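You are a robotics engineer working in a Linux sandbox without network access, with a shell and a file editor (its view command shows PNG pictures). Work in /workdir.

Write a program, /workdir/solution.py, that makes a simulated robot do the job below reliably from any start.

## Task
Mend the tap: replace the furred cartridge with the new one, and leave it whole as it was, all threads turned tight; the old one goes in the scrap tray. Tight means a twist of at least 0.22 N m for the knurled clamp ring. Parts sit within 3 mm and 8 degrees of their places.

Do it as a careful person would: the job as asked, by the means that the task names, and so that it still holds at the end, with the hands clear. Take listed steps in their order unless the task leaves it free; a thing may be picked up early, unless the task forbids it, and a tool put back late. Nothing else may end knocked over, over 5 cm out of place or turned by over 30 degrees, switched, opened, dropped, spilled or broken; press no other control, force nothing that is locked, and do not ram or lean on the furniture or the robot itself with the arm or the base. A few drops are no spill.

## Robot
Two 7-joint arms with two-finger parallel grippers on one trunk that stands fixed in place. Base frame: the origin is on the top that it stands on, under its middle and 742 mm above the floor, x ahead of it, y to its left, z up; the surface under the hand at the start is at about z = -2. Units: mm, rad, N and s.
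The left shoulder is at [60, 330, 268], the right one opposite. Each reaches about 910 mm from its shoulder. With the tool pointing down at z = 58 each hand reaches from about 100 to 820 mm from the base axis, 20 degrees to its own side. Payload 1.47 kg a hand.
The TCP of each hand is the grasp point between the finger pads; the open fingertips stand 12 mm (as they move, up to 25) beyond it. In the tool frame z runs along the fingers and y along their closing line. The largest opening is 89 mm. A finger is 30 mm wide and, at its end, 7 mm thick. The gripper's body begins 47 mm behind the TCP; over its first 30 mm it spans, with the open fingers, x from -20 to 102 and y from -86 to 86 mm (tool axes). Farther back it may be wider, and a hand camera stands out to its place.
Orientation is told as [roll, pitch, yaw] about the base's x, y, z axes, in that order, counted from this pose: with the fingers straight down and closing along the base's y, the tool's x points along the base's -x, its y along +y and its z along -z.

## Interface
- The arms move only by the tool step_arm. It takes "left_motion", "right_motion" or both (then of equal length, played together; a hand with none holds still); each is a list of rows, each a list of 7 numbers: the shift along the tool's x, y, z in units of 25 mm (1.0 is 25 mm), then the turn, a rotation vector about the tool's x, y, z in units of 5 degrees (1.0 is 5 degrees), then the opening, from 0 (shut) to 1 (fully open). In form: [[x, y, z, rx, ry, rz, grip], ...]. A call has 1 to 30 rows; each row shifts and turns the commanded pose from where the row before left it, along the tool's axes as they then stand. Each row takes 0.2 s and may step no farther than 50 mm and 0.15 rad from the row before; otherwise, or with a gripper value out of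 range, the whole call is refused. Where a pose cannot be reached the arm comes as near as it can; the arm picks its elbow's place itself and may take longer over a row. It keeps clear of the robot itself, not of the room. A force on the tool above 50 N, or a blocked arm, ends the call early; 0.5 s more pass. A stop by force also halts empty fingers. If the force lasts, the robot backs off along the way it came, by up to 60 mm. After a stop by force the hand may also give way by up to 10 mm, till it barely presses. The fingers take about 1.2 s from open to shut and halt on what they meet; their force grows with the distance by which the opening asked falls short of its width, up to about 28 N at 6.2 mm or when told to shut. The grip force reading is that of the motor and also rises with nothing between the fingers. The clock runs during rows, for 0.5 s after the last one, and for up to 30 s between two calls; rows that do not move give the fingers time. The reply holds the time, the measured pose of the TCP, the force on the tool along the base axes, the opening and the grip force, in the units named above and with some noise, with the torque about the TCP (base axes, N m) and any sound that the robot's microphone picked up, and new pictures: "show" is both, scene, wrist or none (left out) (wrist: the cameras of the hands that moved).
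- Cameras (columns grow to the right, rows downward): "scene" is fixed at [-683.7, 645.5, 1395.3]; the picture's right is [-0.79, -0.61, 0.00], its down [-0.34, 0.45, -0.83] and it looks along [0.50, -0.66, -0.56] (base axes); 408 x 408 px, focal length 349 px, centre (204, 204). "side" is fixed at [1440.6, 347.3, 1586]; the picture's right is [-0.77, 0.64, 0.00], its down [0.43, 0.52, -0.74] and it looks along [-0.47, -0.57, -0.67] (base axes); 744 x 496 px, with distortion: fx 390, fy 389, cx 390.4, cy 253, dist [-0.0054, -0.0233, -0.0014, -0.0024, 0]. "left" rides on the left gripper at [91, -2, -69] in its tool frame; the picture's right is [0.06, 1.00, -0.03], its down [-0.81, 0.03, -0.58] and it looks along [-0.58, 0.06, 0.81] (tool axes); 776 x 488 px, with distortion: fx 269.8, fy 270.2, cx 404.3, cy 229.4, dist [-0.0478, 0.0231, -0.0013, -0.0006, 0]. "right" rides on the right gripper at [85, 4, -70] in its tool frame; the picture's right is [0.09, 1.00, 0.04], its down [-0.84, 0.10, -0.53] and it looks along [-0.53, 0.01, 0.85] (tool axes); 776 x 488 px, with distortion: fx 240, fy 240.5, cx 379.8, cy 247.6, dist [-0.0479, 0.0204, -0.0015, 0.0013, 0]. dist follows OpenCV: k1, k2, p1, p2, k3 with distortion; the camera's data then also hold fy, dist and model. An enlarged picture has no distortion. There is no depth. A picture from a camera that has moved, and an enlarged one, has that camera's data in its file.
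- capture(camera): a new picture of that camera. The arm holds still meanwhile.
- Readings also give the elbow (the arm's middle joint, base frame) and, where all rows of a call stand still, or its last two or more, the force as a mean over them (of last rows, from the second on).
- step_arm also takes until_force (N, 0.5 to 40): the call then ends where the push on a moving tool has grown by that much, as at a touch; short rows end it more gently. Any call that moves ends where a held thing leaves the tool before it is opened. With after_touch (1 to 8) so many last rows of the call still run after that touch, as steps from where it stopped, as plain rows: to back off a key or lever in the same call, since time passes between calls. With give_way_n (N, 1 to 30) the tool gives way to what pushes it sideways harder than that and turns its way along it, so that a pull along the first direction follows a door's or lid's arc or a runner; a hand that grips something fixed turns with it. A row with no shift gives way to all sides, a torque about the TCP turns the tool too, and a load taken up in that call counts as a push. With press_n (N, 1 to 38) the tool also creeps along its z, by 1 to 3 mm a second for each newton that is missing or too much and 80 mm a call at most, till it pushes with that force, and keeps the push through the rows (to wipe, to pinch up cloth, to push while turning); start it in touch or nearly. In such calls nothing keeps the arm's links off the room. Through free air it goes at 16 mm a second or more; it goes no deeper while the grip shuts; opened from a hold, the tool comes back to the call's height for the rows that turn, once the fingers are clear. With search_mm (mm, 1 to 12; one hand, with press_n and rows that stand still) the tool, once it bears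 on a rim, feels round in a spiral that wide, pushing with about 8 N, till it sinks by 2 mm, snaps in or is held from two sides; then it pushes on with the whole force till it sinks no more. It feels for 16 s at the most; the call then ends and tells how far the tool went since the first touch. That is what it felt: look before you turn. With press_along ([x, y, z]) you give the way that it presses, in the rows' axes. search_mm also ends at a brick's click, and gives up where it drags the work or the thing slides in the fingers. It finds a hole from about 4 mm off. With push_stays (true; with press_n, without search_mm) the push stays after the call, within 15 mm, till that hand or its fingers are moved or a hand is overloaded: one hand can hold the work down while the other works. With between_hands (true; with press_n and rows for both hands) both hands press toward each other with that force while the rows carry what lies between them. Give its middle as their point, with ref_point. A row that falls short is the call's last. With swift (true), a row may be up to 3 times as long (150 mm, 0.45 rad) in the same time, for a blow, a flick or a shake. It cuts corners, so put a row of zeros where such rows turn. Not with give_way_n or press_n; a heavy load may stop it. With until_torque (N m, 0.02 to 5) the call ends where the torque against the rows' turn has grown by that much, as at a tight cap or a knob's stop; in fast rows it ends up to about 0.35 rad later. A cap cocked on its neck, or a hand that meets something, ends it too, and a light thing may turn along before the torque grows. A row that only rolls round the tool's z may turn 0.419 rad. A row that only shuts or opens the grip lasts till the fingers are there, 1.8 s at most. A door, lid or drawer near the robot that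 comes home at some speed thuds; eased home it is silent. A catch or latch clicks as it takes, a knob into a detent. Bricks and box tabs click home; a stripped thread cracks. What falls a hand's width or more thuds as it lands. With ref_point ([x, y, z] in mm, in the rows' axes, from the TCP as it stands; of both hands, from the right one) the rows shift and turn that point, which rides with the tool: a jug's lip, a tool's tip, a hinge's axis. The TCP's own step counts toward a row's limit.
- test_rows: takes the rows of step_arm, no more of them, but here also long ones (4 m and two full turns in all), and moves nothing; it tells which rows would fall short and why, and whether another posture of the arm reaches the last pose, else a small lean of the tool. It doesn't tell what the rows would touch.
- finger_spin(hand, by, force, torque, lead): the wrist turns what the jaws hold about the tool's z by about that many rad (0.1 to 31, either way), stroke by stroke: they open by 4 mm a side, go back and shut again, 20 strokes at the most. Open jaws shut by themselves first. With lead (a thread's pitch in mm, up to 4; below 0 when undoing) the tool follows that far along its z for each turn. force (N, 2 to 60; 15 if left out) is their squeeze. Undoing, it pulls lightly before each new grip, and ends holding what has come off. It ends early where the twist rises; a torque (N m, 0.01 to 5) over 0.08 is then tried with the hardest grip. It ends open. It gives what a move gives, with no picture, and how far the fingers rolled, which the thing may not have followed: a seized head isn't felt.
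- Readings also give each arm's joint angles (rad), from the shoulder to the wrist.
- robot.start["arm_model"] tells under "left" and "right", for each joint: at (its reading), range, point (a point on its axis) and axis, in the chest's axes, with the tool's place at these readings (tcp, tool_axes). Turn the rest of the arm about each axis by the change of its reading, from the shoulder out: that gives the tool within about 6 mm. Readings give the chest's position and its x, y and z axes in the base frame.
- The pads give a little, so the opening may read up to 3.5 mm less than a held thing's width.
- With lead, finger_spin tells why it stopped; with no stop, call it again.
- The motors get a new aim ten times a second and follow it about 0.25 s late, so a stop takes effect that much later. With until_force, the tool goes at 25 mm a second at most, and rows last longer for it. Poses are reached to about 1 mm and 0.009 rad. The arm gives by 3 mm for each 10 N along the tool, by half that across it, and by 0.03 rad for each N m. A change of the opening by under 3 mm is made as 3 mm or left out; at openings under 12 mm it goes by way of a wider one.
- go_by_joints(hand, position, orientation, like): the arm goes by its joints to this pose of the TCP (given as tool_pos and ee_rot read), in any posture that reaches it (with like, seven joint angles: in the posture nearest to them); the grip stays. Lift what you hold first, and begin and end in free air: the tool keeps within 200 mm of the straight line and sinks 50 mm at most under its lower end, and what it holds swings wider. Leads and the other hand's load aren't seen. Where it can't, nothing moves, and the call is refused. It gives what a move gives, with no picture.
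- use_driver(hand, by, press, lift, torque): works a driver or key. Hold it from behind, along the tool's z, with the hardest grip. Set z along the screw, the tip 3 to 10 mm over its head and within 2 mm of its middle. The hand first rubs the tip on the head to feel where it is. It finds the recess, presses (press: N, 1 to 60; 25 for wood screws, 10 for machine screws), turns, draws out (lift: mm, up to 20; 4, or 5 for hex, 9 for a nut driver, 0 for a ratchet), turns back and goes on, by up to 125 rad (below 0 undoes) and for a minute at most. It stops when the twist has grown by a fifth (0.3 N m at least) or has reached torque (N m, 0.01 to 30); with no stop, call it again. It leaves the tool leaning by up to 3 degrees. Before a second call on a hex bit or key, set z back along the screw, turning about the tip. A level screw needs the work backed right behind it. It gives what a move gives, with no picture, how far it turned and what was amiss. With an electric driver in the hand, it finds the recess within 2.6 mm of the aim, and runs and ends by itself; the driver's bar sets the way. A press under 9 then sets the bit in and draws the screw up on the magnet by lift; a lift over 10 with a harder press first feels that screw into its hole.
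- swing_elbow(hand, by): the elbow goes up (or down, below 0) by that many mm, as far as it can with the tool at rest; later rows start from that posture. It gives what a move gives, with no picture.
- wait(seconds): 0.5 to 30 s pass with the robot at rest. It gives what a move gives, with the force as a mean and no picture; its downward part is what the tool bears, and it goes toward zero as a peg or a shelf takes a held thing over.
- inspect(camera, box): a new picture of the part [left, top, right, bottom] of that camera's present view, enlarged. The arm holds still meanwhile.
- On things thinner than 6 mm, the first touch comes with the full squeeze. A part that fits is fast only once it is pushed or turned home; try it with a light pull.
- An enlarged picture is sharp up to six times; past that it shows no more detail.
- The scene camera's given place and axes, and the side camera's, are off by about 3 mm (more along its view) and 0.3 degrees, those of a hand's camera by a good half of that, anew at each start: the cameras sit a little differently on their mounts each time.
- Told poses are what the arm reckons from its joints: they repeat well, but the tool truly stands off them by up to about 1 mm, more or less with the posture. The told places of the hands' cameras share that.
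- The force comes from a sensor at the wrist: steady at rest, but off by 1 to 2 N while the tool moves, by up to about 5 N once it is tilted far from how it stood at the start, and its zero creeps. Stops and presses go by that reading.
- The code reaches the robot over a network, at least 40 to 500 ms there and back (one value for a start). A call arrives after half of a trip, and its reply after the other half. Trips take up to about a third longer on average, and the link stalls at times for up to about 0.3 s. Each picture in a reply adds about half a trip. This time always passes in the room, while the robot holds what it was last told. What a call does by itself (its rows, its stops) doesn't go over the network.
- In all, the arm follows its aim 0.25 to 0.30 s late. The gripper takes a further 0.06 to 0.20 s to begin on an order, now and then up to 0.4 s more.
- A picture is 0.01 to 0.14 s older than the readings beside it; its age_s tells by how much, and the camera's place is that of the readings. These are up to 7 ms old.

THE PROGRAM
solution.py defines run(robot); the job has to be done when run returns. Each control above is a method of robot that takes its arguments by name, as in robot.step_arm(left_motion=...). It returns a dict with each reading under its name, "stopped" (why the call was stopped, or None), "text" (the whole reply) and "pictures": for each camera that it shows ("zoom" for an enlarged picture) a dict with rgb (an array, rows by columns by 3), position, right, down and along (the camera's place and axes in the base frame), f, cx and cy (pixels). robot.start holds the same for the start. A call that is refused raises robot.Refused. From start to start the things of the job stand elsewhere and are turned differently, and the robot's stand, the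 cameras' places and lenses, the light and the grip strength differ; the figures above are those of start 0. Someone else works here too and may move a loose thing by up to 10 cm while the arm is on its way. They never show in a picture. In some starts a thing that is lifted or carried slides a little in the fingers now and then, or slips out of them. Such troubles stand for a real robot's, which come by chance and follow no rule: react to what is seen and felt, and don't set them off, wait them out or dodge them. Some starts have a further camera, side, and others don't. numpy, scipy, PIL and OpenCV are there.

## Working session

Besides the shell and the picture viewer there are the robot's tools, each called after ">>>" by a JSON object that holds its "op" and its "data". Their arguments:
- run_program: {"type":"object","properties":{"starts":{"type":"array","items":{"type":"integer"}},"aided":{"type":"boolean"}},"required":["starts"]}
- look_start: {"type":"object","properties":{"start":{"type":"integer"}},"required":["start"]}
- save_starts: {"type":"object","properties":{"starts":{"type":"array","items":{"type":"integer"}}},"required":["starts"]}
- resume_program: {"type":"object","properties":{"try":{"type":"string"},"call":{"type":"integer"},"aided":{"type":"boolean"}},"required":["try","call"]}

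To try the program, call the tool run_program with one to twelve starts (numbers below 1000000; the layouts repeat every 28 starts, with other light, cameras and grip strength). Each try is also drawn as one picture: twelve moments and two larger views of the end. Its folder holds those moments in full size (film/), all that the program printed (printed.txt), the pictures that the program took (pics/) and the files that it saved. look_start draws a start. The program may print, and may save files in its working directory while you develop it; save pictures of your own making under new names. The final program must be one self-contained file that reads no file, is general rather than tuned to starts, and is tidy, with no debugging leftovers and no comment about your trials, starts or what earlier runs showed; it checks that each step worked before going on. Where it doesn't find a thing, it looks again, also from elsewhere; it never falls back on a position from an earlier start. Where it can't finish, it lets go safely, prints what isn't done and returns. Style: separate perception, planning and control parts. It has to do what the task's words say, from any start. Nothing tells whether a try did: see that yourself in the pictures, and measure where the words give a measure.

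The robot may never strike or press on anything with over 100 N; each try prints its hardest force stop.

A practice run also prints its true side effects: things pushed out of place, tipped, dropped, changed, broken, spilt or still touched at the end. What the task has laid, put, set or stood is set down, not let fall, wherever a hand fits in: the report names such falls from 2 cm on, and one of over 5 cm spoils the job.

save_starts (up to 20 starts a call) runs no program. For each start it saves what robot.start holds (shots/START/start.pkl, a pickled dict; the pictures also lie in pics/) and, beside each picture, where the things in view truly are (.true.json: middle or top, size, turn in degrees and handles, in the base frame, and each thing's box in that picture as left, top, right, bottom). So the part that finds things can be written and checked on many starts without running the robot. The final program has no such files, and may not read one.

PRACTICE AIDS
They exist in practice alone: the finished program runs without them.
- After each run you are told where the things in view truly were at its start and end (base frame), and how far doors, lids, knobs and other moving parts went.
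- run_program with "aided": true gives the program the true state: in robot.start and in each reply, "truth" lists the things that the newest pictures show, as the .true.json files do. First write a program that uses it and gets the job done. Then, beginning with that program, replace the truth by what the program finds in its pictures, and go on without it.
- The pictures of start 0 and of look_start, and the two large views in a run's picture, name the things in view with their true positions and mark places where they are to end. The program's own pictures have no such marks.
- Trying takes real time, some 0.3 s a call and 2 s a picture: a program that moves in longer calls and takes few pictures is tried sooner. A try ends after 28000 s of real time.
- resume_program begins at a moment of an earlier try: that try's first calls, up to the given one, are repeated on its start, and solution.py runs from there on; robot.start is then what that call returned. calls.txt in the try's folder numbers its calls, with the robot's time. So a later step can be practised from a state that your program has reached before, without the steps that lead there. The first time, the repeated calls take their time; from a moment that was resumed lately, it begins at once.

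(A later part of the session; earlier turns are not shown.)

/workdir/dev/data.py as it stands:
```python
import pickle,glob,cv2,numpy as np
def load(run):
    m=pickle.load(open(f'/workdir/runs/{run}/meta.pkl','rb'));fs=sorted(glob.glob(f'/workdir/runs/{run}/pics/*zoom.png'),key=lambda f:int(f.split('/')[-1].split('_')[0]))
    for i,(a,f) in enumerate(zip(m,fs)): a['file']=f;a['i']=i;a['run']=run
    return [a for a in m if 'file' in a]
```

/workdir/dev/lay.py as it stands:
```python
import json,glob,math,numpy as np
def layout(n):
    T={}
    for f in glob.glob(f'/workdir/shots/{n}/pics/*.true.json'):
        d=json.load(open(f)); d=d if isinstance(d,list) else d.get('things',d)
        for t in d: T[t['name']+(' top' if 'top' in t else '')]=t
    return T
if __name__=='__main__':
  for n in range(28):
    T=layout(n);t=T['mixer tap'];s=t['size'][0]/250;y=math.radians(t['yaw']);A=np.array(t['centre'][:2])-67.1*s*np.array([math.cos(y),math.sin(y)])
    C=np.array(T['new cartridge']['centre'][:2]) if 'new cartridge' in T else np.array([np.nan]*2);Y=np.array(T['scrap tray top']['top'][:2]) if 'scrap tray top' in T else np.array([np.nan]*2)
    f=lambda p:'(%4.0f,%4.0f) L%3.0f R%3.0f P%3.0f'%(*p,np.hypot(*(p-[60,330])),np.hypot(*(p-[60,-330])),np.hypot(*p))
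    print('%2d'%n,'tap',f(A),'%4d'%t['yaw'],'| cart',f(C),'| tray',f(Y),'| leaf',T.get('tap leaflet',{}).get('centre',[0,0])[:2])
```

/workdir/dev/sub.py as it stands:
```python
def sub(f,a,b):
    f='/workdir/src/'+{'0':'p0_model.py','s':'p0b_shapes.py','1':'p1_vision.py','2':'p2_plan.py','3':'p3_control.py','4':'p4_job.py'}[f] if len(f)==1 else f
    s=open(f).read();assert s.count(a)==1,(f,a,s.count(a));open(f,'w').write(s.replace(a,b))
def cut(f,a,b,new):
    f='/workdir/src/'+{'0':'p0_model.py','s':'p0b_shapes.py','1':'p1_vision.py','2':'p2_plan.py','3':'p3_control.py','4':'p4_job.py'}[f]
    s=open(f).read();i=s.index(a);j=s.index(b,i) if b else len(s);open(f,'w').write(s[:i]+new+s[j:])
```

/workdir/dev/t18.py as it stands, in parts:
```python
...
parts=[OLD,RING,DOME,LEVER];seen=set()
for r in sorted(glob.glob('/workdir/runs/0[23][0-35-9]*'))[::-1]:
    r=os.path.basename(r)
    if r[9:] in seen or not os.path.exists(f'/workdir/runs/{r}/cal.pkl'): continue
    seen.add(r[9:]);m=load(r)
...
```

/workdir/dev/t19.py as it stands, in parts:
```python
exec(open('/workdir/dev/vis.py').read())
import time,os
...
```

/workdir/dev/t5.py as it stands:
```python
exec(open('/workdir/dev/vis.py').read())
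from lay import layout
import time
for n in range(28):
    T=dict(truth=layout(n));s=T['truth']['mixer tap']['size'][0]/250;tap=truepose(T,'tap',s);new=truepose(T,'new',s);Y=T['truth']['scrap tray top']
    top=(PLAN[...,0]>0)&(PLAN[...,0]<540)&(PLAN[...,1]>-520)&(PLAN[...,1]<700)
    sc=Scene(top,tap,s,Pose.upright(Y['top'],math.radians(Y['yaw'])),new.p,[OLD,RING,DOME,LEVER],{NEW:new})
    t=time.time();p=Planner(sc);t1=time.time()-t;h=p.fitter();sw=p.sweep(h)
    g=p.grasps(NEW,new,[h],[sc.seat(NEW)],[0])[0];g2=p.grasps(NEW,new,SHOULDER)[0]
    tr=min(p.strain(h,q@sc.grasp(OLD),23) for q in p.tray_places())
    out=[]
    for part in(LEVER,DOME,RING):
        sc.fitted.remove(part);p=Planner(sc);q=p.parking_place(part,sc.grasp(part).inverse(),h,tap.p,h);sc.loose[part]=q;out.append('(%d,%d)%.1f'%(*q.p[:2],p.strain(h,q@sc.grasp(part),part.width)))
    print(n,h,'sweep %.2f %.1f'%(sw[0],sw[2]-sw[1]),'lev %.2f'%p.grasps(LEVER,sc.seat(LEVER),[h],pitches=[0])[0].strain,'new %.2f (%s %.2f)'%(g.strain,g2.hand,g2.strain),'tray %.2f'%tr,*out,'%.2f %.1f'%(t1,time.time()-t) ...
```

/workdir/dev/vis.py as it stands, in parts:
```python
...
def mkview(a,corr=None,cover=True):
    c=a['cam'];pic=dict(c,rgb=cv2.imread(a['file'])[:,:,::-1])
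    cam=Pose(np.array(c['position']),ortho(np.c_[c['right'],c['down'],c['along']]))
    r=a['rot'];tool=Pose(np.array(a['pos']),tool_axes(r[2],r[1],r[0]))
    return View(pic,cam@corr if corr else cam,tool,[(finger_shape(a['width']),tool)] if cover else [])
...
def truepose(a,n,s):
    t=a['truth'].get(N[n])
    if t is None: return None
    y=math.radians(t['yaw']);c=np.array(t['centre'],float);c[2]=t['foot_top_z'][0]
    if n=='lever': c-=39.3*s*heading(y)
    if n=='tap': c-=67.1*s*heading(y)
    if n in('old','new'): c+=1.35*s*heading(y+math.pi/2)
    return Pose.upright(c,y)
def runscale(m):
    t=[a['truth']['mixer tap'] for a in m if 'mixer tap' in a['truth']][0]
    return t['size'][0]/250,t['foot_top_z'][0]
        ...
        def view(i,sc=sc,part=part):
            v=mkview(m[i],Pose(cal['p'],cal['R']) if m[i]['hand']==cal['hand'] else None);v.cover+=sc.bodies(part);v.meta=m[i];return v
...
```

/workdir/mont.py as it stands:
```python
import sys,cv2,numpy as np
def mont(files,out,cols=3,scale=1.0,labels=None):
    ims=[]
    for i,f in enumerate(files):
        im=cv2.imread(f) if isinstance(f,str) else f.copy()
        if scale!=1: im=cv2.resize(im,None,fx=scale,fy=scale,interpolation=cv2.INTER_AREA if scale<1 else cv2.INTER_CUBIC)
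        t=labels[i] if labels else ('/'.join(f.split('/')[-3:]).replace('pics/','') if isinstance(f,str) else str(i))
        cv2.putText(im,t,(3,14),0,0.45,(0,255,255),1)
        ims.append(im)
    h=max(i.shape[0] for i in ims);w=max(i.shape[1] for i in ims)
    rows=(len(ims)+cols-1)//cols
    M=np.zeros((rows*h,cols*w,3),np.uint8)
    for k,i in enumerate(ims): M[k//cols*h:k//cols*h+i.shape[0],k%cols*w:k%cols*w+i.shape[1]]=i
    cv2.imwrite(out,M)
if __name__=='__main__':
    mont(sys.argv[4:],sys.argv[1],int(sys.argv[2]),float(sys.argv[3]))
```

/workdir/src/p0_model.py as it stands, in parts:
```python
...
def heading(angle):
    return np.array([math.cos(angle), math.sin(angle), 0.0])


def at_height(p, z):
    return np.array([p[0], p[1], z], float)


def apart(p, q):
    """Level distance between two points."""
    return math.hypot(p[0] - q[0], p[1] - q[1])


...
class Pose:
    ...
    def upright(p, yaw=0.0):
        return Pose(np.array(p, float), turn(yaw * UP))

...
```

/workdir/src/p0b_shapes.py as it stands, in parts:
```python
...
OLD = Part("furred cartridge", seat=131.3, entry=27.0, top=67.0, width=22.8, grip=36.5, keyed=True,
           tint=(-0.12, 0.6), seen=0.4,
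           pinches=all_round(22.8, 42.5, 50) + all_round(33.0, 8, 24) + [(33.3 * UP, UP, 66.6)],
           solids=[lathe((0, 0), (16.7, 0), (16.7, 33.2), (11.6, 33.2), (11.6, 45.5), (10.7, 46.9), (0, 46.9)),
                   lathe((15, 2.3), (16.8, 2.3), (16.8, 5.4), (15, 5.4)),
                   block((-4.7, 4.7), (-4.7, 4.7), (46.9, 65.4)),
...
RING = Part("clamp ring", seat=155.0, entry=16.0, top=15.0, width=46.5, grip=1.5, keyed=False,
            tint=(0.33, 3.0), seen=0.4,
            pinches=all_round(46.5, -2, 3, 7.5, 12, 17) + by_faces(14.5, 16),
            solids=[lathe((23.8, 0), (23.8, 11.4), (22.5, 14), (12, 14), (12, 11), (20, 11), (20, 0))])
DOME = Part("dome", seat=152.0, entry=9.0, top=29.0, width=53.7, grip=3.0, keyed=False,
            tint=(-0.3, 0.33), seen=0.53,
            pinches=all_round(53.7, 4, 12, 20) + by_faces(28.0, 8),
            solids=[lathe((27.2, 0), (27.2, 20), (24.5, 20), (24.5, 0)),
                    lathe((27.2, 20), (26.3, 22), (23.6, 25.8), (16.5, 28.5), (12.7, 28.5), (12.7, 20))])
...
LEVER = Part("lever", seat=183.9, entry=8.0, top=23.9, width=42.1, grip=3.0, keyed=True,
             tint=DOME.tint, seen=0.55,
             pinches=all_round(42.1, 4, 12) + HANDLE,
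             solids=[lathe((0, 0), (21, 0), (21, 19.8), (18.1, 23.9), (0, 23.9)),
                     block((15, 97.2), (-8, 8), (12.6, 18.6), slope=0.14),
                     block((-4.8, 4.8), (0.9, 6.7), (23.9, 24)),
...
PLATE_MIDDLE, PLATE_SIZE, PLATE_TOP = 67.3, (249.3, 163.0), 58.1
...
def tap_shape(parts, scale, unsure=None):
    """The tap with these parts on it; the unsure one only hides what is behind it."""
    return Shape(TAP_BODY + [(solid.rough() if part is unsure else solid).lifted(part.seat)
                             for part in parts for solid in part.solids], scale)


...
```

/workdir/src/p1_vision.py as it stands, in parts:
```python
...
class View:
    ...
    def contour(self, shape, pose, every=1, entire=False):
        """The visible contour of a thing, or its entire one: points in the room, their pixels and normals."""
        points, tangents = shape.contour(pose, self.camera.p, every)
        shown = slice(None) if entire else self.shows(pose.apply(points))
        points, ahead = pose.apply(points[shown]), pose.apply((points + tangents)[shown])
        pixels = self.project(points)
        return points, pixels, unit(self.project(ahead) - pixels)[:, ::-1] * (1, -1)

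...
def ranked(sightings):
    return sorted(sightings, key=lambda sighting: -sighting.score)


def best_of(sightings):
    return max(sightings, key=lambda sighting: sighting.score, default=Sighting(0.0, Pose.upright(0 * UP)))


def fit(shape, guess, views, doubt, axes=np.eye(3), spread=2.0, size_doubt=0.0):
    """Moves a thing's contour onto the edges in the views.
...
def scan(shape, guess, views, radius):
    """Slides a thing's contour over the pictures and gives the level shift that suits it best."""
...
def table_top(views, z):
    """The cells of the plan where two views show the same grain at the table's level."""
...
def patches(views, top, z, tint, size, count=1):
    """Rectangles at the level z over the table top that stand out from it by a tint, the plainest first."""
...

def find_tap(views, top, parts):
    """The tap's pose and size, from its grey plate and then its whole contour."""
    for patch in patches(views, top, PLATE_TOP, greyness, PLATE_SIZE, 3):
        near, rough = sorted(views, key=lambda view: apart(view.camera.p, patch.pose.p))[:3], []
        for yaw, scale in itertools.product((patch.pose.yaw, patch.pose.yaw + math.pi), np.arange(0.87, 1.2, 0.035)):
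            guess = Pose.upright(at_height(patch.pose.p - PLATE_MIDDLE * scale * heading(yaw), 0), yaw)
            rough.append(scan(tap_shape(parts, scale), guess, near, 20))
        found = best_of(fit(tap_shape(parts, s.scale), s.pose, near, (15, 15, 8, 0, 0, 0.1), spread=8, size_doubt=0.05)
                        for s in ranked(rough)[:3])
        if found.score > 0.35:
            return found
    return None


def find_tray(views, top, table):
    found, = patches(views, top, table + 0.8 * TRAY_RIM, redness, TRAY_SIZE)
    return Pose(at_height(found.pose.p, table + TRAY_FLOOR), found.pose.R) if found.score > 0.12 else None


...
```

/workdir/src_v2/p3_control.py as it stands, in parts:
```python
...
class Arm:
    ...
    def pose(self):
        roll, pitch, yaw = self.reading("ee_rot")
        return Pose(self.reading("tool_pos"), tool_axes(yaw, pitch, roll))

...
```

View /workdir/m.png

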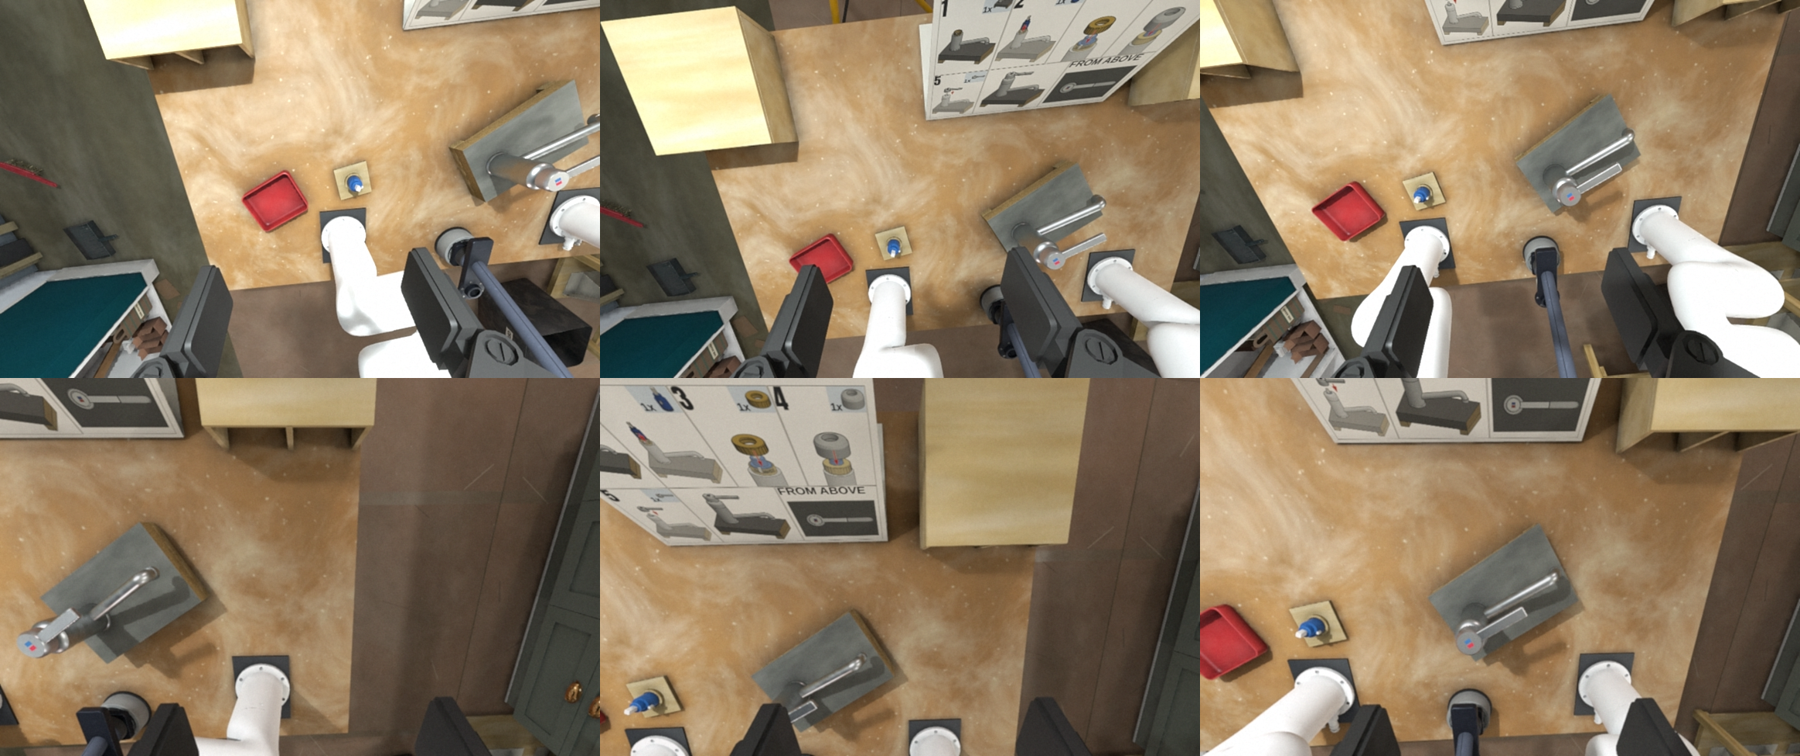

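```bash
cd /workdir; cat > dev/t20.py <<'EOF'
exec(open('/workdir/dev/vis.py').read())
import time,os
parts=[OLD,RING,DOME,LEVER];seen=set()
for r in sorted(glob.glob('/workdir/runs/0[23][0-35-9]*'))[::-1]:
    r=os.path.basename(r)
    if r[9:] in seen or not os.path.exists(f'/workdir/runs/{r}/cal.pkl'): continue
    seen.add(r[9:]);m=load(r)
    if int(r[9:])%2!=int(sys.argv[1]): continue
    views=[mkview(a) for a in m[:6]];T={}
    for a in m[:6]: T.update(a['truth'])
    top=table_top(views,0.0);s,z=runscale(m);P=truepose(dict(truth=T),'tap',s)
    out=[]
    for patch in patches(views, top, PLATE_TOP, greyness, PLATE_SIZE, 3):
        near, rough = sorted(views, key=lambda view: apart(view.camera.p, patch.pose.p))[:3], []
        for yaw, scale in itertools.product((patch.pose.yaw, patch.pose.yaw + math.pi), np.arange(0.87, 1.2, 0.035)):
            guess = Pose.upright(at_height(patch.pose.p - PLATE_MIDDLE * scale * heading(yaw), 0), yaw)
            rough.append(scan(tap_shape(parts, scale), guess, near, 20))
        f=best_of(fit(tap_shape(parts, q.scale), q.pose, near, (15, 15, 8, 0, 0, 0.1), spread=8, size_doubt=0.05) for q in ranked(rough)[:3])
        sh=tap_shape(parts,f.scale)
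        one=[fit(sh,f.pose,[v],(5,5,5,0,0,0.03),spread=4).score for v in near]
        out.append('e%3d p%.2f r%.2f f%.2f one%.2f/%.2f'%(apart(f.pose.p,P.p),patch.score,ranked(rough)[0].score,f.score,np.mean(one),max(one)))
    print(r,' | '.join(out),flush=True)
EOF
(OMP_NUM_THREADS=1 python3 dev/t20.py 0 > /tmp/a0 &  OMP_NUM_THREADS=1 python3 dev/t20.py 1 > /tmp/a1; wait); cat /tmp/a0 /tmp/a1
```

```text
025_start8 e538 p0.17 r0.39 f0.13 one0.24/0.43 | e  2 p0.17 r0.98 f0.49 one0.60/0.63 | e437 p0.16 r0.30 f0.19 one0.29/0.45
025_start4 e  1 p0.22 r1.00 f0.60 one0.61/0.65 | e285 p0.15 r0.27 f0.11 one0.16/0.24 | e620 p0.14 r0.41 f0.35 one0.34/0.41
025_start2 e  1 p0.25 r0.78 f0.31 one0.50/0.60 | e391 p0.16 r0.38 f0.23 one0.31/0.48 | e411 p0.16 r0.45 f0.25 one0.43/0.69
025_start16 e  3 p0.24 r1.03 f0.55 one0.56/0.61 | e368 p0.15 r0.31 f0.15 one0.24/0.43 | e521 p0.15 r0.40 f0.19 one0.30/0.44
025_start12 e  0 p0.24 r1.17 f0.64 one0.64/0.68 | e304 p0.13 r0.29 f0.13 one0.14/0.17 | e364 p0.12 r0.43 f0.21 one0.24/0.26
025_start10 e  0 p0.23 r0.99 f0.55 one0.64/0.87 | e514 p0.16 r0.33 f0.17 one0.34/0.58 | e204 p0.12 r0.38 f0.16 one0.31/0.61
023_start26 e  2 p0.21 r0.96 f0.55 one0.55/0.64 | e344 p0.15 r0.43 f0.23 one0.29/0.42 | e406 p0.13 r0.42 f0.21 one0.21/0.25
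023_start24 e  1 p0.22 r0.99 f0.54 one0.55/0.61 | e402 p0.16 r0.39 f0.18 one0.29/0.51 | e431 p0.13 r0.43 f0.21 one0.34/0.51
023_start20 e  2 p0.18 r1.03 f0.63 one0.64/0.68 | e202 p0.14 r0.40 f0.15 one0.26/0.51 | e490 p0.13 r0.41 f0.19 one0.26/0.45
022_start0 e  3 p0.14 r1.07 f0.60 one0.62/0.65 | e522 p0.11 r0.32 f0.12 one0.15/0.26 | e396 p0.11 r0.00 f0.16 one0.14/0.15
020_start22 e  2 p0.16 r0.95 f0.56 one0.56/0.62 | e323 p0.12 r0.28 f0.12 one0.14/0.14 | e393 p0.11 r0.30 f0.12 one0.16/0.26
025_start9 e  1 p0.21 r1.21 f0.64 one0.66/0.69 | e447 p0.15 r0.34 f0.16 one0.26/0.43 | e595 p0.14 r0.33 f0.20 one0.27/0.47
025_start3 e  2 p0.24 r1.00 f0.58 one0.58/0.65 | e410 p0.16 r0.53 f0.28 one0.43/0.70 | e373 p0.14 r0.32 f0.14 one0.16/0.22
025_start27 e  3 p0.21 r1.04 f0.61 one0.62/0.68 | e524 p0.11 r0.31 f0.16 one0.15/0.18 | e326 p0.11 r0.30 f0.12 one0.17/0.27
025_start25 e  1 p0.23 r1.18 f0.68 one0.69/0.70 | e334 p0.16 r0.42 f0.21 one0.30/0.51 | e498 p0.15 r0.38 f0.16 one0.28/0.51
023_start23 e  4 p0.23 r1.15 f0.64 one0.65/0.68 | e557 p0.16 r0.42 f0.16 one0.29/0.52 | e383 p0.15 r0.44 f0.20 one0.32/0.49
023_start21 e  0 p0.21 r1.25 f0.67 one0.67/0.68 | e493 p0.15 r0.38 f0.13 one0.16/0.21 | e667 p0.13 r0.28 f0.13 one0.29/0.52
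023_start19 e  3 p0.25 r1.15 f0.65 one0.65/0.68 | e415 p0.13 r0.44 f0.23 one0.25/0.29 | e717 p0.12 r0.33 f0.14 one0.27/0.53
023_start17 e  0 p0.23 r1.16 f0.62 one0.67/0.72 | e346 p0.14 r0.35 f0.15 one0.17/0.22 | e323 p0.13 r0.45 f0.20 one0.24/0.28
023_start15 e  1 p0.16 r0.99 f0.59 one0.60/0.64 | e272 p0.15 r0.35 f0.14 one0.16/0.24 | e751 p0.15 r0.49 f0.13 one0.34/0.81
022_start11 e  4 p0.20 r1.08 f0.61 one0.63/0.64 | e367 p0.15 r0.33 f0.16 one0.16/0.18 | e415 p0.12 r0.39 f0.18 one0.21/0.25
021_start7 e  3 p0.17 r1.06 f0.57 one0.58/0.59 | e503 p0.12 r0.35 f0.15 one0.28/0.44 | e176 p0.11 r0.28 f0.14 one0.14/0.16
021_start5 e  2 p0.17 r1.12 f0.63 one0.65/0.67 | e658 p0.12 r0.29 f0.17 one0.16/0.22 | e464 p0.10 r0.00 f0.11 one0.09/0.18
021_start13 e  1 p0.19 r1.17 f0.67 one0.68/0.71 | e536 p0.14 r0.34 f0.14 one0.14/0.21 | e323 p0.14 r0.29 f0.13 one0.18/0.28
```

```bash
cd /workdir; cat dev/sub.py; python3 - <<'EOF'
exec(open('/workdir/dev/sub.py').read())
cut('1','def find_tap(','def find_tray(','''def find_tap(views, top, parts):
    """The tap's pose and size, from its grey plate and then its whole contour."""
    def near(p):
        return sorted(views, key=lambda view: apart(view.camera.p, p))[:3]

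    rough = []
    for patch in patches(views, top, PLATE_TOP, greyness, PLATE_SIZE, 6):
        for yaw, scale in itertools.product((patch.pose.yaw, patch.pose.yaw + math.pi), np.arange(0.87, 1.2, 0.035)):
            guess = Pose.upright(at_height(patch.pose.p - PLATE_MIDDLE * scale * heading(yaw), 0), yaw)
            rough.append(scan(tap_shape(parts, scale), guess, near(guess.p), 20))
    fits = [fit(tap_shape(parts, s.scale), s.pose, near(s.pose.p), (15, 15, 8, 0, 0, 0.1), spread=8, size_doubt=0.05)
            for s in ranked(rough)[:3] if s.score > 0.62]
    return best_of(fits) if fits else None


''')
sub('1','found.score > 0.12 else None','found.score > 0.1 else None')
EOF
grep -n "def find_tap" -A22 src/p1_vision.py
(OMP_NUM_THREADS=1 python3 dev/t18.py 0 > /tmp/a0 &  OMP_NUM_THREADS=1 python3 dev/t18.py 1 > /tmp/a1; wait); cat /tmp/a0 /tmp/a1
```

```text
def sub(f,a,b):
    f='/workdir/src/'+{'0':'p0_model.py','s':'p0b_shapes.py','1':'p1_vision.py','2':'p2_plan.py','3':'p3_control.py','4':'p4_job.py'}[f] if len(f)==1 else f
    s=open(f).read();assert s.count(a)==1,(f,a,s.count(a));open(f,'w').write(s.replace(a,b))
def cut(f,a,b,new):
    f='/workdir/src/'+{'0':'p0_model.py','s':'p0b_shapes.py','1':'p1_vision.py','2':'p2_plan.py','3':'p3_control.py','4':'p4_job.py'}[f]
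    s=open(f).read();i=s.index(a);j=s.index(b,i) if b else len(s);open(f,'w').write(s[:i]+new+s[j:])
297:def find_tap(views, top, parts):
298-    """The tap's pose and size, from its grey plate and then its whole contour."""
299-    def near(p):
300-        return sorted(views, key=lambda view: apart(view.camera.p, p))[:3]
301-
302-    rough = []
303-    for patch in patches(views, top, PLATE_TOP, greyness, PLATE_SIZE, 6):
304-        for yaw, scale in itertools.product((patch.pose.yaw, patch.pose.yaw + math.pi), np.arange(0.87, 1.2, 0.035)):
305-            guess = Pose.upright(at_height(patch.pose.p - PLATE_MIDDLE * scale * heading(yaw), 0), yaw)
306-            rough.append(scan(tap_shape(parts, scale), guess, near(guess.p), 20))
307-    fits = [fit(tap_shape(parts, s.scale), s.pose, near(s.pose.p), (15, 15, 8, 0, 0, 0.1), spread=8, size_doubt=0.05)
308-            for s in ranked(rough)[:3] if s.score > 0.62]
309-    return best_of(fits) if fits else None
310-
311-
312-def find_tray(views, top, table):
313-    found, = patches(views, top, table + 0.8 * TRAY_RIM, redness, TRAY_SIZE)
314-    return Pose(at_height(found.pose.p, table + TRAY_FLOOR), found.pose.R) if found.score > 0.1 else None
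315-
316-
317-def find_new_cartridge(views, top, table):
318-    found, = patches(views, top, table + 40, blueness, (30, 30))
319-    return found.pose.p if found.score > 0.08 else None
025_start8 plate 0.17/0.17 tap 0.49 e2 tray 0.31/0.07 e8 new 0.37/0.10 e4 0.30:5 0.31:8 0.31:7 0.26:7
025_start4 plate 0.22/0.15 tap 0.58 e0 tray 0.33/0.07 e7 new 0.24/0.04 e5 0.34:1 0.31:3
025_start2 plate 0.25/0.16 tap 0.31 e1 tray 0.35/0.08 e9 new 0.36/0.01 e8 0.33:5 0.32:8 0.32:4
025_start16 plate 0.24/0.15 tap 0.47 e3 tray 0.32/0.06 e7 new 0.37/0.01 e7 0.26:13 0.25:2
025_start12 plate 0.24/0.13 tap 0.63 e0 tray 0.31/0.06 e11 new 0.29/0.00 e7 0.29:19 0.29:12 0.27:5
025_start10 plate 0.23/0.16 tap 0.51 e0 tray 0.31/0.06 e6 new 0.36/0.01 e3 0.26:12 0.23:9
023_start26 plate 0.21/0.15 tap 0.55 e2 tray 0.30/0.05 e8 new 0.25/0.01 e3 0.28:7 0.27:2
023_start24 plate 0.22/0.16 tap 0.54 e1 tray 0.33/0.05 e8 new 0.39/0.01 e5 0.31:2 0.30:4
023_start20 plate 0.18/0.14 tap 0.60 e2 tray 0.31/0.05 e10 new 0.31/0.01 e2 0.26:10 0.25:8
022_start0 plate 0.14/0.11 tap 0.54 e4 tray 0.30/0.06 e7 new 0.30/0.01 e2 0.23:10 0.24:7
020_start22 plate 0.16/0.12 tap 0.56 e2 tray 0.24/0.06 e12 new 0.33/0.16 e6 0.20:16 0.21:20 0.16:12
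025_start9 plate 0.21/0.15 tap 0.62 e1 tray 0.33/0.07 e4 new 0.37/0.01 e3 0.31:7 0.30:4
025_start3 plate 0.24/0.16 tap 0.58 e2 tray 0.26/0.06 e9 new 0.33/0.03 e6 0.20:6 0.18:9
025_start27 plate 0.21/0.11 tap 0.51 e3 tray 0.18/0.05 e15 new 0.18/0.01 e5 0.17:18 0.17:21 0.14:9
025_start25 plate 0.23/0.16 tap 0.63 e0 tray 0.28/0.06 e10 new 0.29/0.03 e7 0.24:9 0.26:9 0.23:3
023_start23 plate 0.23/0.16 tap 0.50 e3 tray 0.27/0.05 e7 new 0.34/0.01 e5 0.22:11 0.24:8 0.22:5
023_start21 plate 0.21/0.15 tap 0.64 e0 tray 0.31/0.07 e9 new 0.34/0.01 e4 0.27:10 0.24:4
023_start19 plate 0.25/0.13 tap 0.65 e3 tray 0.30/0.06 e10 new 0.39/0.02 e6 0.26:10 0.25:10 0.25:10 0.25:10
023_start17 plate 0.23/0.14 tap 0.53 e1 tray 0.31/0.06 e12 new 0.38/0.08 e5 0.26:22 0.30:23 0.26:13 0.24:11
023_start15 plate 0.16/0.15 tap 0.59 e1 tray 0.31/0.07 e17 new 0.31/0.01 e1 0.32:15 0.28:2 0.27:1
022_start11 plate 0.20/0.15 tap 0.61 e4 tray 0.23/0.04 e14 new 0.33/0.06 e7 0.19:12 0.18:15 0.15:14
021_start7 plate 0.17/0.12 tap 0.57 e3 tray 0.30/0.06 e9 new 0.30/0.08 e1
021_start5 plate 0.17/0.12 tap 0.63 e2 tray 0.18/0.04 e8 new 0.25/0.01 e4
021_start13 plate 0.19/0.14 tap 0.58 e1 tray 0.29/0.06 e11 new 0.38/0.01 e7
```

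```bash
cd /workdir/dev; timeout 560 python3 t5.py | cut -c1-200
```

```text
0 right sweep 0.03 2.8 lev 0.02 new 0.57 (left 0.47) tray 0.21 (341,-5)0.0 (362,121)0.0 (425,-362)0.2 0.05 1.6
1 right sweep 0.03 2.8 lev 0.02 new 0.63 (left 0.49) tray 0.46 (341,-5)0.0 (362,142)0.0 (194,-47)0.0 0.04 1.6
2 left sweep 0.03 2.8 lev 0.00 new 2.30 (left 0.68) tray 0.00 (320,163)0.0 (362,394)0.0 (404,58)0.0 0.04 1.5
3 left sweep 0.03 2.8 lev 0.01 new 0.56 (left 0.52) tray 0.00 (341,100)0.0 (383,-89)0.0 (194,100)0.1 0.04 1.5
4 left sweep 0.03 2.8 lev 0.02 new 0.67 (right 0.47) tray 2.11 (173,-68)0.0 (362,37)0.0 (383,226)0.0 0.04 1.5
5 left sweep 0.03 2.8 lev 0.03 new 0.51 (left 0.51) tray 0.00 (383,121)0.0 (383,-68)0.0 (341,-173)0.0 0.04 1.5
6 left sweep 0.03 2.8 lev 0.03 new 0.61 (left 0.60) tray 0.00 (341,-5)0.0 (299,415)0.0 (362,-152)0.0 0.04 1.5
7 right sweep 0.03 2.8 lev 0.02 new 0.84 (right 0.54) tray 0.42 (278,37)0.0 (362,142)0.0 (383,-5)0.0 0.04 1.5
8 left sweep 0.03 2.8 lev 0.03 new 0.59 (left 0.49) tray 0.73 (215,16)0.0 (362,58)0.0 (383,247)0.0 0.04 1.5
9 right sweep 0.03 2.8 lev 0.02 new 0.71 (right 0.55) tray 0.08 (194,-110)0.0 (383,58)0.0 (362,163)0.0 0.04 1.5
10 right sweep 0.08 2.8 lev 0.03 new 0.68 (right 0.47) tray 0.00 (341,-341)0.0 (362,16)0.0 (383,-131)0.0 0.04 1.5
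11 right sweep 0.03 2.8 lev 0.02 new 0.54 (right 0.50) tray 0.00 (362,-68)0.0 (383,58)0.0 (215,-131)0.0 0.04 1.5
12 left sweep 0.03 2.8 lev 0.00 new 0.79 (left 0.70) tray 0.27 (320,37)0.0 (236,142)0.0 (341,247)0.0 0.04 1.5
13 right sweep 0.03 2.8 lev 0.01 new 0.52 (right 0.49) tray 0.02 (383,37)0.0 (383,163)0.0 (173,-89)0.0 0.04 1.5
14 left sweep 0.03 2.8 lev 0.01 new 0.53 (left 0.50) tray 0.00 (320,205)0.0 (362,79)0.0 (404,310)0.0 0.04 1.5
15 left sweep 0.03 2.8 lev 0.01 new 0.56 (left 0.52) tray 2.07 (341,79)0.0 (362,289)0.0 (341,499)0.0 0.04 1.6
16 left sweep 0.03 2.8 lev 0.01 new 1.21 (left 0.67) tray 0.00 (257,58)0.0 (362,142)0.0 (383,37)0.0 0.04 1.5
17 right sweep 0.03 2.8 lev 0.03 new 0.63 (left 0.48) tray 0.00 (362,37)0.0 (362,142)0.0 (152,-110)0.2 0.04 1.5
18 left sweep 0.03 2.8 lev 0.01 new 0.70 (right 0.68) tray 0.06 (299,-68)0.0 (299,415)0.0 (299,-194)0.0 0.04 1.5
19 right sweep 0.03 2.8 lev 0.01 new 0.63 (right 0.57) tray 0.03 (320,-152)0.0 (383,-26)0.0 (383,121)0.0 0.04 1.5
20 right sweep 0.03 2.8 lev 0.02 new 0.57 (left 0.50) tray 0.03 (341,37)0.0 (362,163)0.0 (425,79)0.2 0.04 1.5
21 right sweep 0.03 2.8 lev 0.02 new 0.54 (right 0.50) tray 0.01 (341,16)0.0 (341,142)0.0 (425,-173)0.2 0.04 1.5
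22 left sweep 0.03 2.8 lev 0.00 new 25.05 (left 0.84) tray 0.01 (341,37)0.0 (257,121)0.0 (320,247)0.0 0.04 1.5
23 right sweep 0.03 2.8 lev 0.02 new 0.65 (left 0.48) tray 0.00 (383,79)0.0 (152,-68)0.0 (362,-5)0.5 0.04 1.5
24 left sweep 0.03 2.8 lev 0.01 new 0.57 (right 0.51) tray 0.00 (362,37)0.0 (383,-110)0.0 (173,79)0.0 0.04 1.5
25 right sweep 0.03 2.8 lev 0.02 new 0.69 (left 0.48) tray 0.00 (383,37)0.0 (152,-26)0.2 (383,142)0.0 0.04 1.5
26 left sweep 0.03 2.8 lev 0.01 new 4.13 (left 0.69) tray 0.11 (278,121)0.0 (362,37)0.0 (362,310)0.0 0.04 1.5
27 right sweep 0.03 2.8 lev 0.01 new 1.17 (right 0.70) tray 0.64 (320,-68)0.0 (383,-173)0.0 (404,16)0.0 0.04 1.5
```

```bash
cd /workdir; cat dev/drops.py; cat dev/hooks.py | head -120; cat lg.sh
```

```text
def dev_run(robot,rate=0.35):
    """Development only: lets parts fall on the way, to practise picking them up."""
    rng=np.random.default_rng(int(abs(robot.start['left_tool_pos'][0]*10+robot.start['pictures']['left']['f']*1000))+SEED)
    send=Arm.send;done=set()
    def sloppy(self,rows,**o):
        job=JOB[0]
        if job and job.held and self.held_width and len(rows)>9 and not o and robot.tag.split()[0] in('park','enter','scrap') and job.held not in done and rng.random()<rate:
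            done.add(job.held);k=int(rng.integers(0,len(rows)-7));w=self.held_width;self.held_width=None
            send(self,rows[:k]+[r[:6]+[0.9] for r in rows[k:k+6]]);print('LET FALL',job.held.name)
            self.held_width=w;self.opening=0.0;self.aim=self.pose
            return send(self,self.rest_rows(3))
        return send(self,rows,**o)
    Arm.send=sloppy
    _run(robot)
SEED=1

_run=run
def run(robot):
    import time,traceback,pickle,builtins
    t0=time.time();spy=Spy(robot);G=globals();J=G['JOB']=[None]
    NM={LEVER:'tap lever',DOME:'tap dome',RING:'knurled clamp ring',OLD:'furred cartridge',NEW:'new cartridge',None:'mixer tap'}
    def say(*a): builtins.print(f'[{spy.n}]',*[str(x).replace('Trying again: ','').split('. Not done')[0] for x in a]);spy.note('PRINT',*a)
    G['print']=lambda *a,**k: builtins.print(*a,**k) if k else say(*a)
    def err(part,pose):
        t=spy.seen.get(NM[part]);s=J[0].scene.scale
        if pose is None: return 'None'+(f" true {t['centre']} tilt {t['tilt']}" if t else '')
        if not t: return f'at {pose.p.round(1).tolist()} yaw {math.degrees(pose.yaw):.1f} t {math.degrees(pose.tilt):.1f}'
        c={LEVER:(39.3,0,16.95),DOME:(0,0,14.5),RING:(0,0,7.5),None:(67.1,0,82.65)}.get(part,(0,-1.35,33.65))
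        e=(pose.apply(np.array(c)*s)-t['centre']).round(1).tolist()
        return f"err {e} yaw {math.degrees(wrap(pose.yaw-math.radians(t['yaw'])))*(part is None or part.keyed):.1f} t {math.degrees(pose.tilt):.1f}/{t['tilt']}"
    last=[0]
    def spied(name):
        f=G[name]
        def g(*a,**k):
            r=f(*a,**k);last[0]=r.score
            if name=='search_any_way_up' and len(a[3])==1 and r.score>0.36: spy.note('  hint %.2f'%r.score,err(a[0],r.pose))
            return r
        G[name]=g
    for n in('best_of','search_any_way_up'): spied(n)
    def hook(name):
        f=getattr(Job,name)
        def g(self,*a,**k):
            J[0]=self;part=next((x for x in a if isinstance(x,Part)),None);old=spy.tag;spy.tag=name+' '+((part or self.held).name if part or self.held else '')
            if not name.startswith('see_'): spy.note('>',spy.tag,*[f'{x.hand} {x.strain:.2f} w{x.width:.0f} pitch {math.degrees(math.pi-x.tool.tilt):.0f}' for x in a if isinstance(x,Grasp)])
            if name in('hunt','see_fallen'):
                sc=self.scene;pickle.dump(dict(part=part.name,pic=len(spy.meta),spot=a[1:],tap=(sc.tap.p,sc.tap.R),scale=sc.scale,tray=(sc.tray.p,sc.tray.R),stand=sc.stand,fitted=[p.name for p in sc.fitted],loose={p.name:(q.p,q.R) for p,q in sc.loose.items()}),open('states.pkl','ab'))
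            try: r=f(self,*a,**k)
            except Trouble:
                spy.note('!',spy.tag,'%.2f'%last[0]);raise
            finally: tag=spy.tag+' %.2f'%last[0];spy.tag=old
            sc=self.scene
            if name in('see_tap','measure_tap','survey'): spy.note('<',tag,err(None,sc.tap),'s %.3f'%sc.scale)
            if name=='measure_tap':
                c=self.arm.correction;spy.note('corr',c.p.round(2),(Rotation.from_matrix(c.R).as_rotvec()*1e3).round(1),self.fitter,'s %.3f'%sc.scale,'z %.1f'%sc.table)
                pickle.dump(dict(hand=self.fitter,p=c.p,R=c.R,s=sc.scale,z=sc.table,top=sc.top),open('cal.pkl','wb'))
            if name in('see_on_tap','see_loose','see_fallen'): spy.note('<',tag,err(part,r))
            if name=='hunt': say('found',part.name,'tilt %.0f z %.0f'%(math.degrees(r.tilt),r.p[2]-sc.table))
            if name=='see_held': spy.note('<',tag,err(self.held,self.arm.pose@self.hold),'hold',(self.hold.p-sc.grasp(self.held).inverse().p).round(1))
            if name=='close_on': spy.note('<',tag,err(part,a[1]))
            if name=='press_top': spy.note('<',tag,'gap %.1f'%(r-sc.seat(part).p[2]-part.top*sc.scale),self.arm.heard)
            if name=='screw_on': spy.note('<',tag,'twist %.2f'%self.arm.twist)
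            if name=='enter': spy.note('<',tag,'over seat %.1f'%(self.arm.p[2]-r),self.arm.force.round(1))
            return r
        setattr(Job,name,g)
    for n in 'survey measure_tap see_tap see_on_tap see_held see_loose see_fallen see_tray hunt close_on pick fetch set_down park draw_off pull unscrew scrap in_tray enter push_on screw_on press_top let_go hand_over'.split():
        if hasattr(Job,n): hook(n)
    try: (G.get('dev_run') or _run)(spy)
    except Exception: say(traceback.format_exc()[-700:])
    say('real',int(time.time()-t0),'cpu',int(time.process_time()))
#!/bin/bash
# lg.sh run from to
awk -v a=$2 -v b=$3 '/^[0-9]/{n=$1+0} n>=a&&n<=b' /workdir/runs/$1/log.txt | grep -v 'every row is in reach\|hint 0.[345]' | sed -E 's/^([0-9]+) [0-9.]+ ([lr]) /\1 \2 /; s/ T \[[^]]*\]//; s/, /,/g; s/stopped in row/stop/; s/the force on the tool changed by as much as was asked//; s/head pan,tilt: \[[^]]*\]//; s/; the commanded pose is now the measured one//' | cut -c1-${4:-170}
```

```bash
cd /workdir; python3 - <<'EOF'
import glob
fs=sorted(glob.glob('src/p*.py'))
fs=['src/p0_model.py','src/p0b_shapes.py','src/p1_vision.py','src/p2_plan.py','src/p3_control.py','src/p4_job.py']
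for i,f in enumerate(fs):
    s=open(f).read().strip('\n')+'\n'
    open(f,'w').write(('\n\n' if i else '')+s)
EOF
./mk.sh final; python3 -m pyflakes solution.py; python3 -m pycodestyle --max-line-length=120 solution.py; cp -r src src_v3; ./mk.sh dev/drops.py
```

```text
1795 solution.py
1900 solution.py
python3.13: No module named pyflakes
python3.13: No module named pycodestyle
```

>>> {"op": "run_program", "data": {"starts": [9,2,12,22,26,4,15,16], "aided": true}}

```text
start 9: the program ran to its end; ended at 1338 s after 694 calls; force stops 0; side effects: none; picture: runs/026_start9/film.png
truly, at the start (base frame, mm): mixer tap middle [393.0, -197.0, 83.0], turned -87.0 degrees; new cartridge middle [224.0, 92.0, 43.0], turned -7.0 degrees; tap dome middle [389.0, -126.0, 172.0], turned -87.0 degrees; tap lever middle [391.0, -168.0, 208.0], turned -87.0 degrees; scrap tray top [231.0, 290.0, -1.0], turned -84.0 degrees
truly, at the end (base frame, mm): mixer tap middle [392.0, -197.0, 83.0], turned -87.0 degrees; new cartridge middle [387.0, -126.0, 170.0], turned -87.0 degrees; tap dome middle [389.0, -126.0, 172.0], turned -81.0 degrees; tap lever middle [391.0, -167.0, 208.0], turned -87.0 degrees; scrap tray top [231.0, 290.0, -1.0], turned -84.0 degrees
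[188] LET FALL furred cartridge
[189] the part left the fingers
[200] found furred cartridge tilt 87 z 14
[232] found furred cartridge tilt 90 z 19
[260] found furred cartridge tilt 90 z 18
[293] found furred cartridge tilt 1 z 3
[339] LET FALL new cartridge
[340] the part left the fingers
[351] found new cartridge tilt 90 z 19
[460] LET FALL clamp ring
[461] the part left the fingers
[472] found clamp ring tilt 177 z 78
[693] The tap is mended.
[694] real 1385 cpu 207

start 2: the program ran to its end; ended at 861 s after 512 calls; force stops 0; side effects: none; picture: runs/026_start2/film.png
truly, at the start (base frame, mm): mixer tap middle [283.0, -88.0, 76.0], turned -59.0 degrees; new cartridge middle [222.0, 300.0, 39.0], turned -24.0 degrees; tap dome middle [248.0, -31.0, 158.0], turned -59.0 degrees; tap lever middle [269.0, -64.0, 192.0], turned -59.0 degrees; scrap tray top [189.0, 507.0, -1.0], turned -64.0 degrees; tap leaflet middle [638.0, -15.0, 128.0], turned -89.0 degrees
truly, at the end (base frame, mm): mixer tap middle [283.0, -87.0, 76.0], turned -59.0 degrees; new cartridge middle [247.0, -31.0, 157.0], turned -58.0 degrees; tap dome middle [248.0, -31.0, 158.0], turned -48.0 degrees; tap lever middle [268.0, -63.0, 192.0], turned -59.0 degrees; scrap tray top [189.0, 507.0, -1.0], turned -64.0 degrees
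[288] LET FALL clamp ring
[289] the part left the fingers
[300] found clamp ring tilt 1 z -1
[391] LET FALL dome
[392] the part left the fingers
[403] found dome tilt 0 z -1
[511] The tap is mended.
[512] real 934 cpu 92

start 12: the program ran to its end; ended at 1263 s after 610 calls; force stops 0; side effects: tp worn was dropped, not set down; picture: runs/026_start12/film.png
truly, at the start (base frame, mm): mixer tap middle [384.0, -198.0, 75.0], turned -59.0 degrees; new cartridge middle [127.0, 13.0, 39.0], turned 63.0 degrees; tap dome middle [350.0, -143.0, 156.0], turned -59.0 degrees; tap lever middle [370.0, -175.0, 189.0], turned -59.0 degrees; scrap tray top [35.0, 149.0, -1.0], turned -60.0 degrees; tap leaflet middle [614.0, 26.0, 128.0], turned -52.0 degrees
truly, at the end (base frame, mm): mixer tap middle [382.0, -196.0, 75.0], turned -59.0 degrees; new cartridge middle [347.0, -142.0, 154.0], turned -59.0 degrees; tap dome middle [348.0, -141.0, 156.0], turned -89.0 degrees; tap lever middle [368.0, -174.0, 189.0], turned -59.0 degrees; furred cartridge middle [47.0, 183.0, 17.0], turned 33.0 degrees; scrap tray top [35.0, 150.0, -1.0], turned -60.0 degrees
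[73] LET FALL lever
[74] the part left the fingers
[97] found lever tilt 19 z 6
[235] LET FALL furred cartridge
[236] the part left the fingers
[259] found furred cartridge tilt 91 z 22
[280] LET FALL new cartridge
[281] the part left the fingers
[292] found new cartridge tilt 0 z 1
[474] LET FALL dome
[475] the part left the fingers
[486] found dome tilt 0 z -1
[609] The tap is mended.
[610] real 1310 cpu 151

start 22: the program ran to its end; ended at 1411 s after 720 calls; force stops 0; side effects: none; picture: runs/026_start22/film.png
truly, at the start (base frame, mm): mixer tap middle [197.0, -104.0, 75.0], turned -62.0 degrees; new cartridge middle [152.0, 235.0, 38.0], turned 164.0 degrees; tap dome middle [166.0, -46.0, 158.0], turned -62.0 degrees; tap lever middle [184.0, -80.0, 192.0], turned -62.0 degrees; scrap tray top [216.0, 461.0, -3.0], turned -59.0 degrees; tap leaflet middle [597.0, -68.0, 126.0], turned -92.0 degrees; cartridge stand middle [152.0, 233.0, 3.0], turned -95.0 degrees
truly, at the end (base frame, mm): mixer tap middle [197.0, -105.0, 75.0], turned -62.0 degrees; new cartridge middle [164.0, -47.0, 157.0], turned -61.0 degrees; tap dome middle [166.0, -46.0, 158.0], turned -21.0 degrees; tap lever middle [184.0, -80.0, 192.0], turned -62.0 degrees; furred cartridge middle [216.0, 472.0, 31.0], turned 65.0 degrees; scrap tray top [216.0, 461.0, -2.0], turned -59.0 degrees
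[98] the part left the fingers
[109] found dome tilt 0 z -0
[175] LET FALL clamp ring
[176] the part left the fingers
[199] found clamp ring tilt 176 z 14
[252] the arm fell short
[264] found new cartridge tilt 134 z 44
[265] the arm does not reach a pose
[275] the arm fell short
[285] the arm fell short
[300] the arm fell short
[310] the arm fell short
[347] the part left the fingers
[358] found new cartridge tilt 1 z 3
[609] LET FALL lever
[610] the part left the fingers
[621] found lever tilt 175 z 24
[719] The tap is mended.
[720] real 1413 cpu 169

start 26: the program ran to its end; ended at 949 s after 490 calls; force stops 0; side effects: none; picture: runs/026_start26/film.png
truly, at the start (base frame, mm): mixer tap middle [222.0, -79.0, 73.0], turned -35.0 degrees; new cartridge middle [188.0, 267.0, 36.0], turned 76.0 degrees; tap dome middle [168.0, -42.0, 154.0], turned -35.0 degrees; tap lever middle [199.0, -64.0, 188.0], turned -35.0 degrees; scrap tray top [199.0, 447.0, -4.0], turned -123.0 degrees; cartridge stand middle [187.0, 267.0, 1.0], turned -111.0 degrees; tap leaflet middle [640.0, 28.0, 124.0], turned -86.0 degrees; scrap tray middle [199.0, 447.0, 10.0], turned -123.0 degrees
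truly, at the end (base frame, mm): mixer tap middle [221.0, -80.0, 73.0], turned -34.0 degrees; new cartridge middle [166.0, -44.0, 153.0], turned -35.0 degrees; tap dome middle [167.0, -43.0, 154.0], turned -29.0 degrees; tap lever middle [199.0, -65.0, 188.0], turned -35.0 degrees; furred cartridge middle [225.0, 452.0, 29.0], turned 88.0 degrees; scrap tray top [199.0, 447.0, -4.0], turned -123.0 degrees
[489] The tap is mended.
[490] real 983 cpu 53

start 4: the program ran to its end; ended at 1499 s after 690 calls; force stops 0; side effects: none; picture: runs/026_start4/film.png
truly, at the start (base frame, mm): mixer tap middle [306.0, -216.0, 77.0], turned -126.0 degrees; new cartridge middle [235.0, 149.0, 39.0], turned 152.0 degrees; tap dome middle [346.0, -161.0, 163.0], turned -126.0 degrees; tap lever middle [323.0, -193.0, 198.0], turned -126.0 degrees; scrap tray top [208.0, 328.0, -3.0], turned -93.0 degrees; cartridge stand middle [235.0, 149.0, 3.0], turned -92.0 degrees; tap leaflet middle [591.0, -193.0, 126.0], turned -88.0 degrees
truly, at the end (base frame, mm): mixer tap middle [305.0, -215.0, 77.0], turned -126.0 degrees; new cartridge middle [345.0, -160.0, 162.0], turned -127.0 degrees; tap dome middle [346.0, -160.0, 163.0], turned 57.0 degrees; tap lever middle [323.0, -193.0, 198.0], turned -126.0 degrees; furred cartridge middle [210.0, 320.0, 32.0], turned -31.0 degrees; scrap tray top [208.0, 328.0, -3.0], turned -93.0 degrees
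[342] LET FALL clamp ring
[343] the part left the fingers
[354] found clamp ring tilt 0 z 61
[479] LET FALL dome
[480] the part left the fingers
[506] found dome tilt 0 z 0
[572] the dome was not felt
[689] The tap is mended.
[690] real 1492 cpu 113

start 15: the program ran to its end; ended at 1295 s after 663 calls; force stops 0; side effects: none; picture: runs/026_start15/film.png
truly, at the start (base frame, mm): mixer tap middle [270.0, -177.0, 88.0], turned -82.0 degrees; new cartridge middle [192.0, 167.0, 46.0], turned 42.0 degrees; tap dome middle [260.0, -103.0, 181.0], turned -82.0 degrees; tap lever middle [266.0, -146.0, 220.0], turned -82.0 degrees; scrap tray top [199.0, 339.0, -1.0], turned -108.0 degrees; tap leaflet middle [590.0, -108.0, 128.0], turned -89.0 degrees; cartridge stand middle [192.0, 169.0, 6.0], turned -78.0 degrees
truly, at the end (base frame, mm): mixer tap middle [270.0, -177.0, 88.0], turned -82.0 degrees; new cartridge middle [258.0, -103.0, 180.0], turned -82.0 degrees; tap dome middle [260.0, -102.0, 181.0], turned -81.0 degrees; tap lever middle [266.0, -146.0, 220.0], turned -82.0 degrees; scrap tray top [199.0, 339.0, -1.0], turned -108.0 degrees
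[184] LET FALL furred cartridge
[185] the part left the fingers
[196] found furred cartridge tilt 91 z 18
[232] found furred cartridge tilt 1 z 1
[491] LET FALL lever
[492] the part left the fingers
[503] found lever tilt 90 z 25
[515] the fingers met something over the lever
[533] the fingers met something over the lever
[569] found lever tilt 174 z 30
[662] The tap is mended.
[663] real 1314 cpu 149

start 16: the program ran to its end; ended at 1208 s after 690 calls; force stops 0; side effects: none; picture: runs/026_start16/film.png
truly, at the start (base frame, mm): mixer tap middle [297.0, -174.0, 78.0], turned -85.0 degrees; new cartridge middle [244.0, 312.0, 40.0], turned -27.0 degrees; tap dome middle [291.0, -107.0, 162.0], turned -85.0 degrees; tap lever middle [295.0, -146.0, 196.0], turned -85.0 degrees; scrap tray top [240.0, 465.0, -1.0], turned -102.0 degrees; tap leaflet middle [661.0, -43.0, 127.0], turned -94.0 degrees
truly, at the end (base frame, mm): mixer tap middle [298.0, -175.0, 78.0], turned -85.0 degrees; new cartridge middle [291.0, -108.0, 161.0], turned -85.0 degrees; tap dome middle [292.0, -108.0, 162.0], turned -179.0 degrees; tap lever middle [366.0, 101.0, 11.0], turned 11.0 degrees; scrap tray top [240.0, 465.0, -1.0], turned -102.0 degrees
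[65] LET FALL lever
[66] the part left the fingers
[77] found lever tilt 174 z 25
[244] LET FALL new cartridge
[245] the part left the fingers
[256] found new cartridge tilt 90 z 15
[364] the part left the fingers
[375] found clamp ring tilt 1 z -1
[496] LET FALL dome
[497] the part left the fingers
[508] found dome tilt 0 z -2
[568] the part left the fingers
[579] found lever tilt 90 z 19
[590] the jaws did not get the lever
[604] found lever tilt 89 z 23
[613] the jaws did not get the lever
[630] the jaws did not get the lever
[644] the jaws did not get the lever
[658] the jaws did not get the lever
[673] the jaws did not get the lever
[687] Stopped: the jaws did not get the lever
[690] real 1232 cpu 164
```

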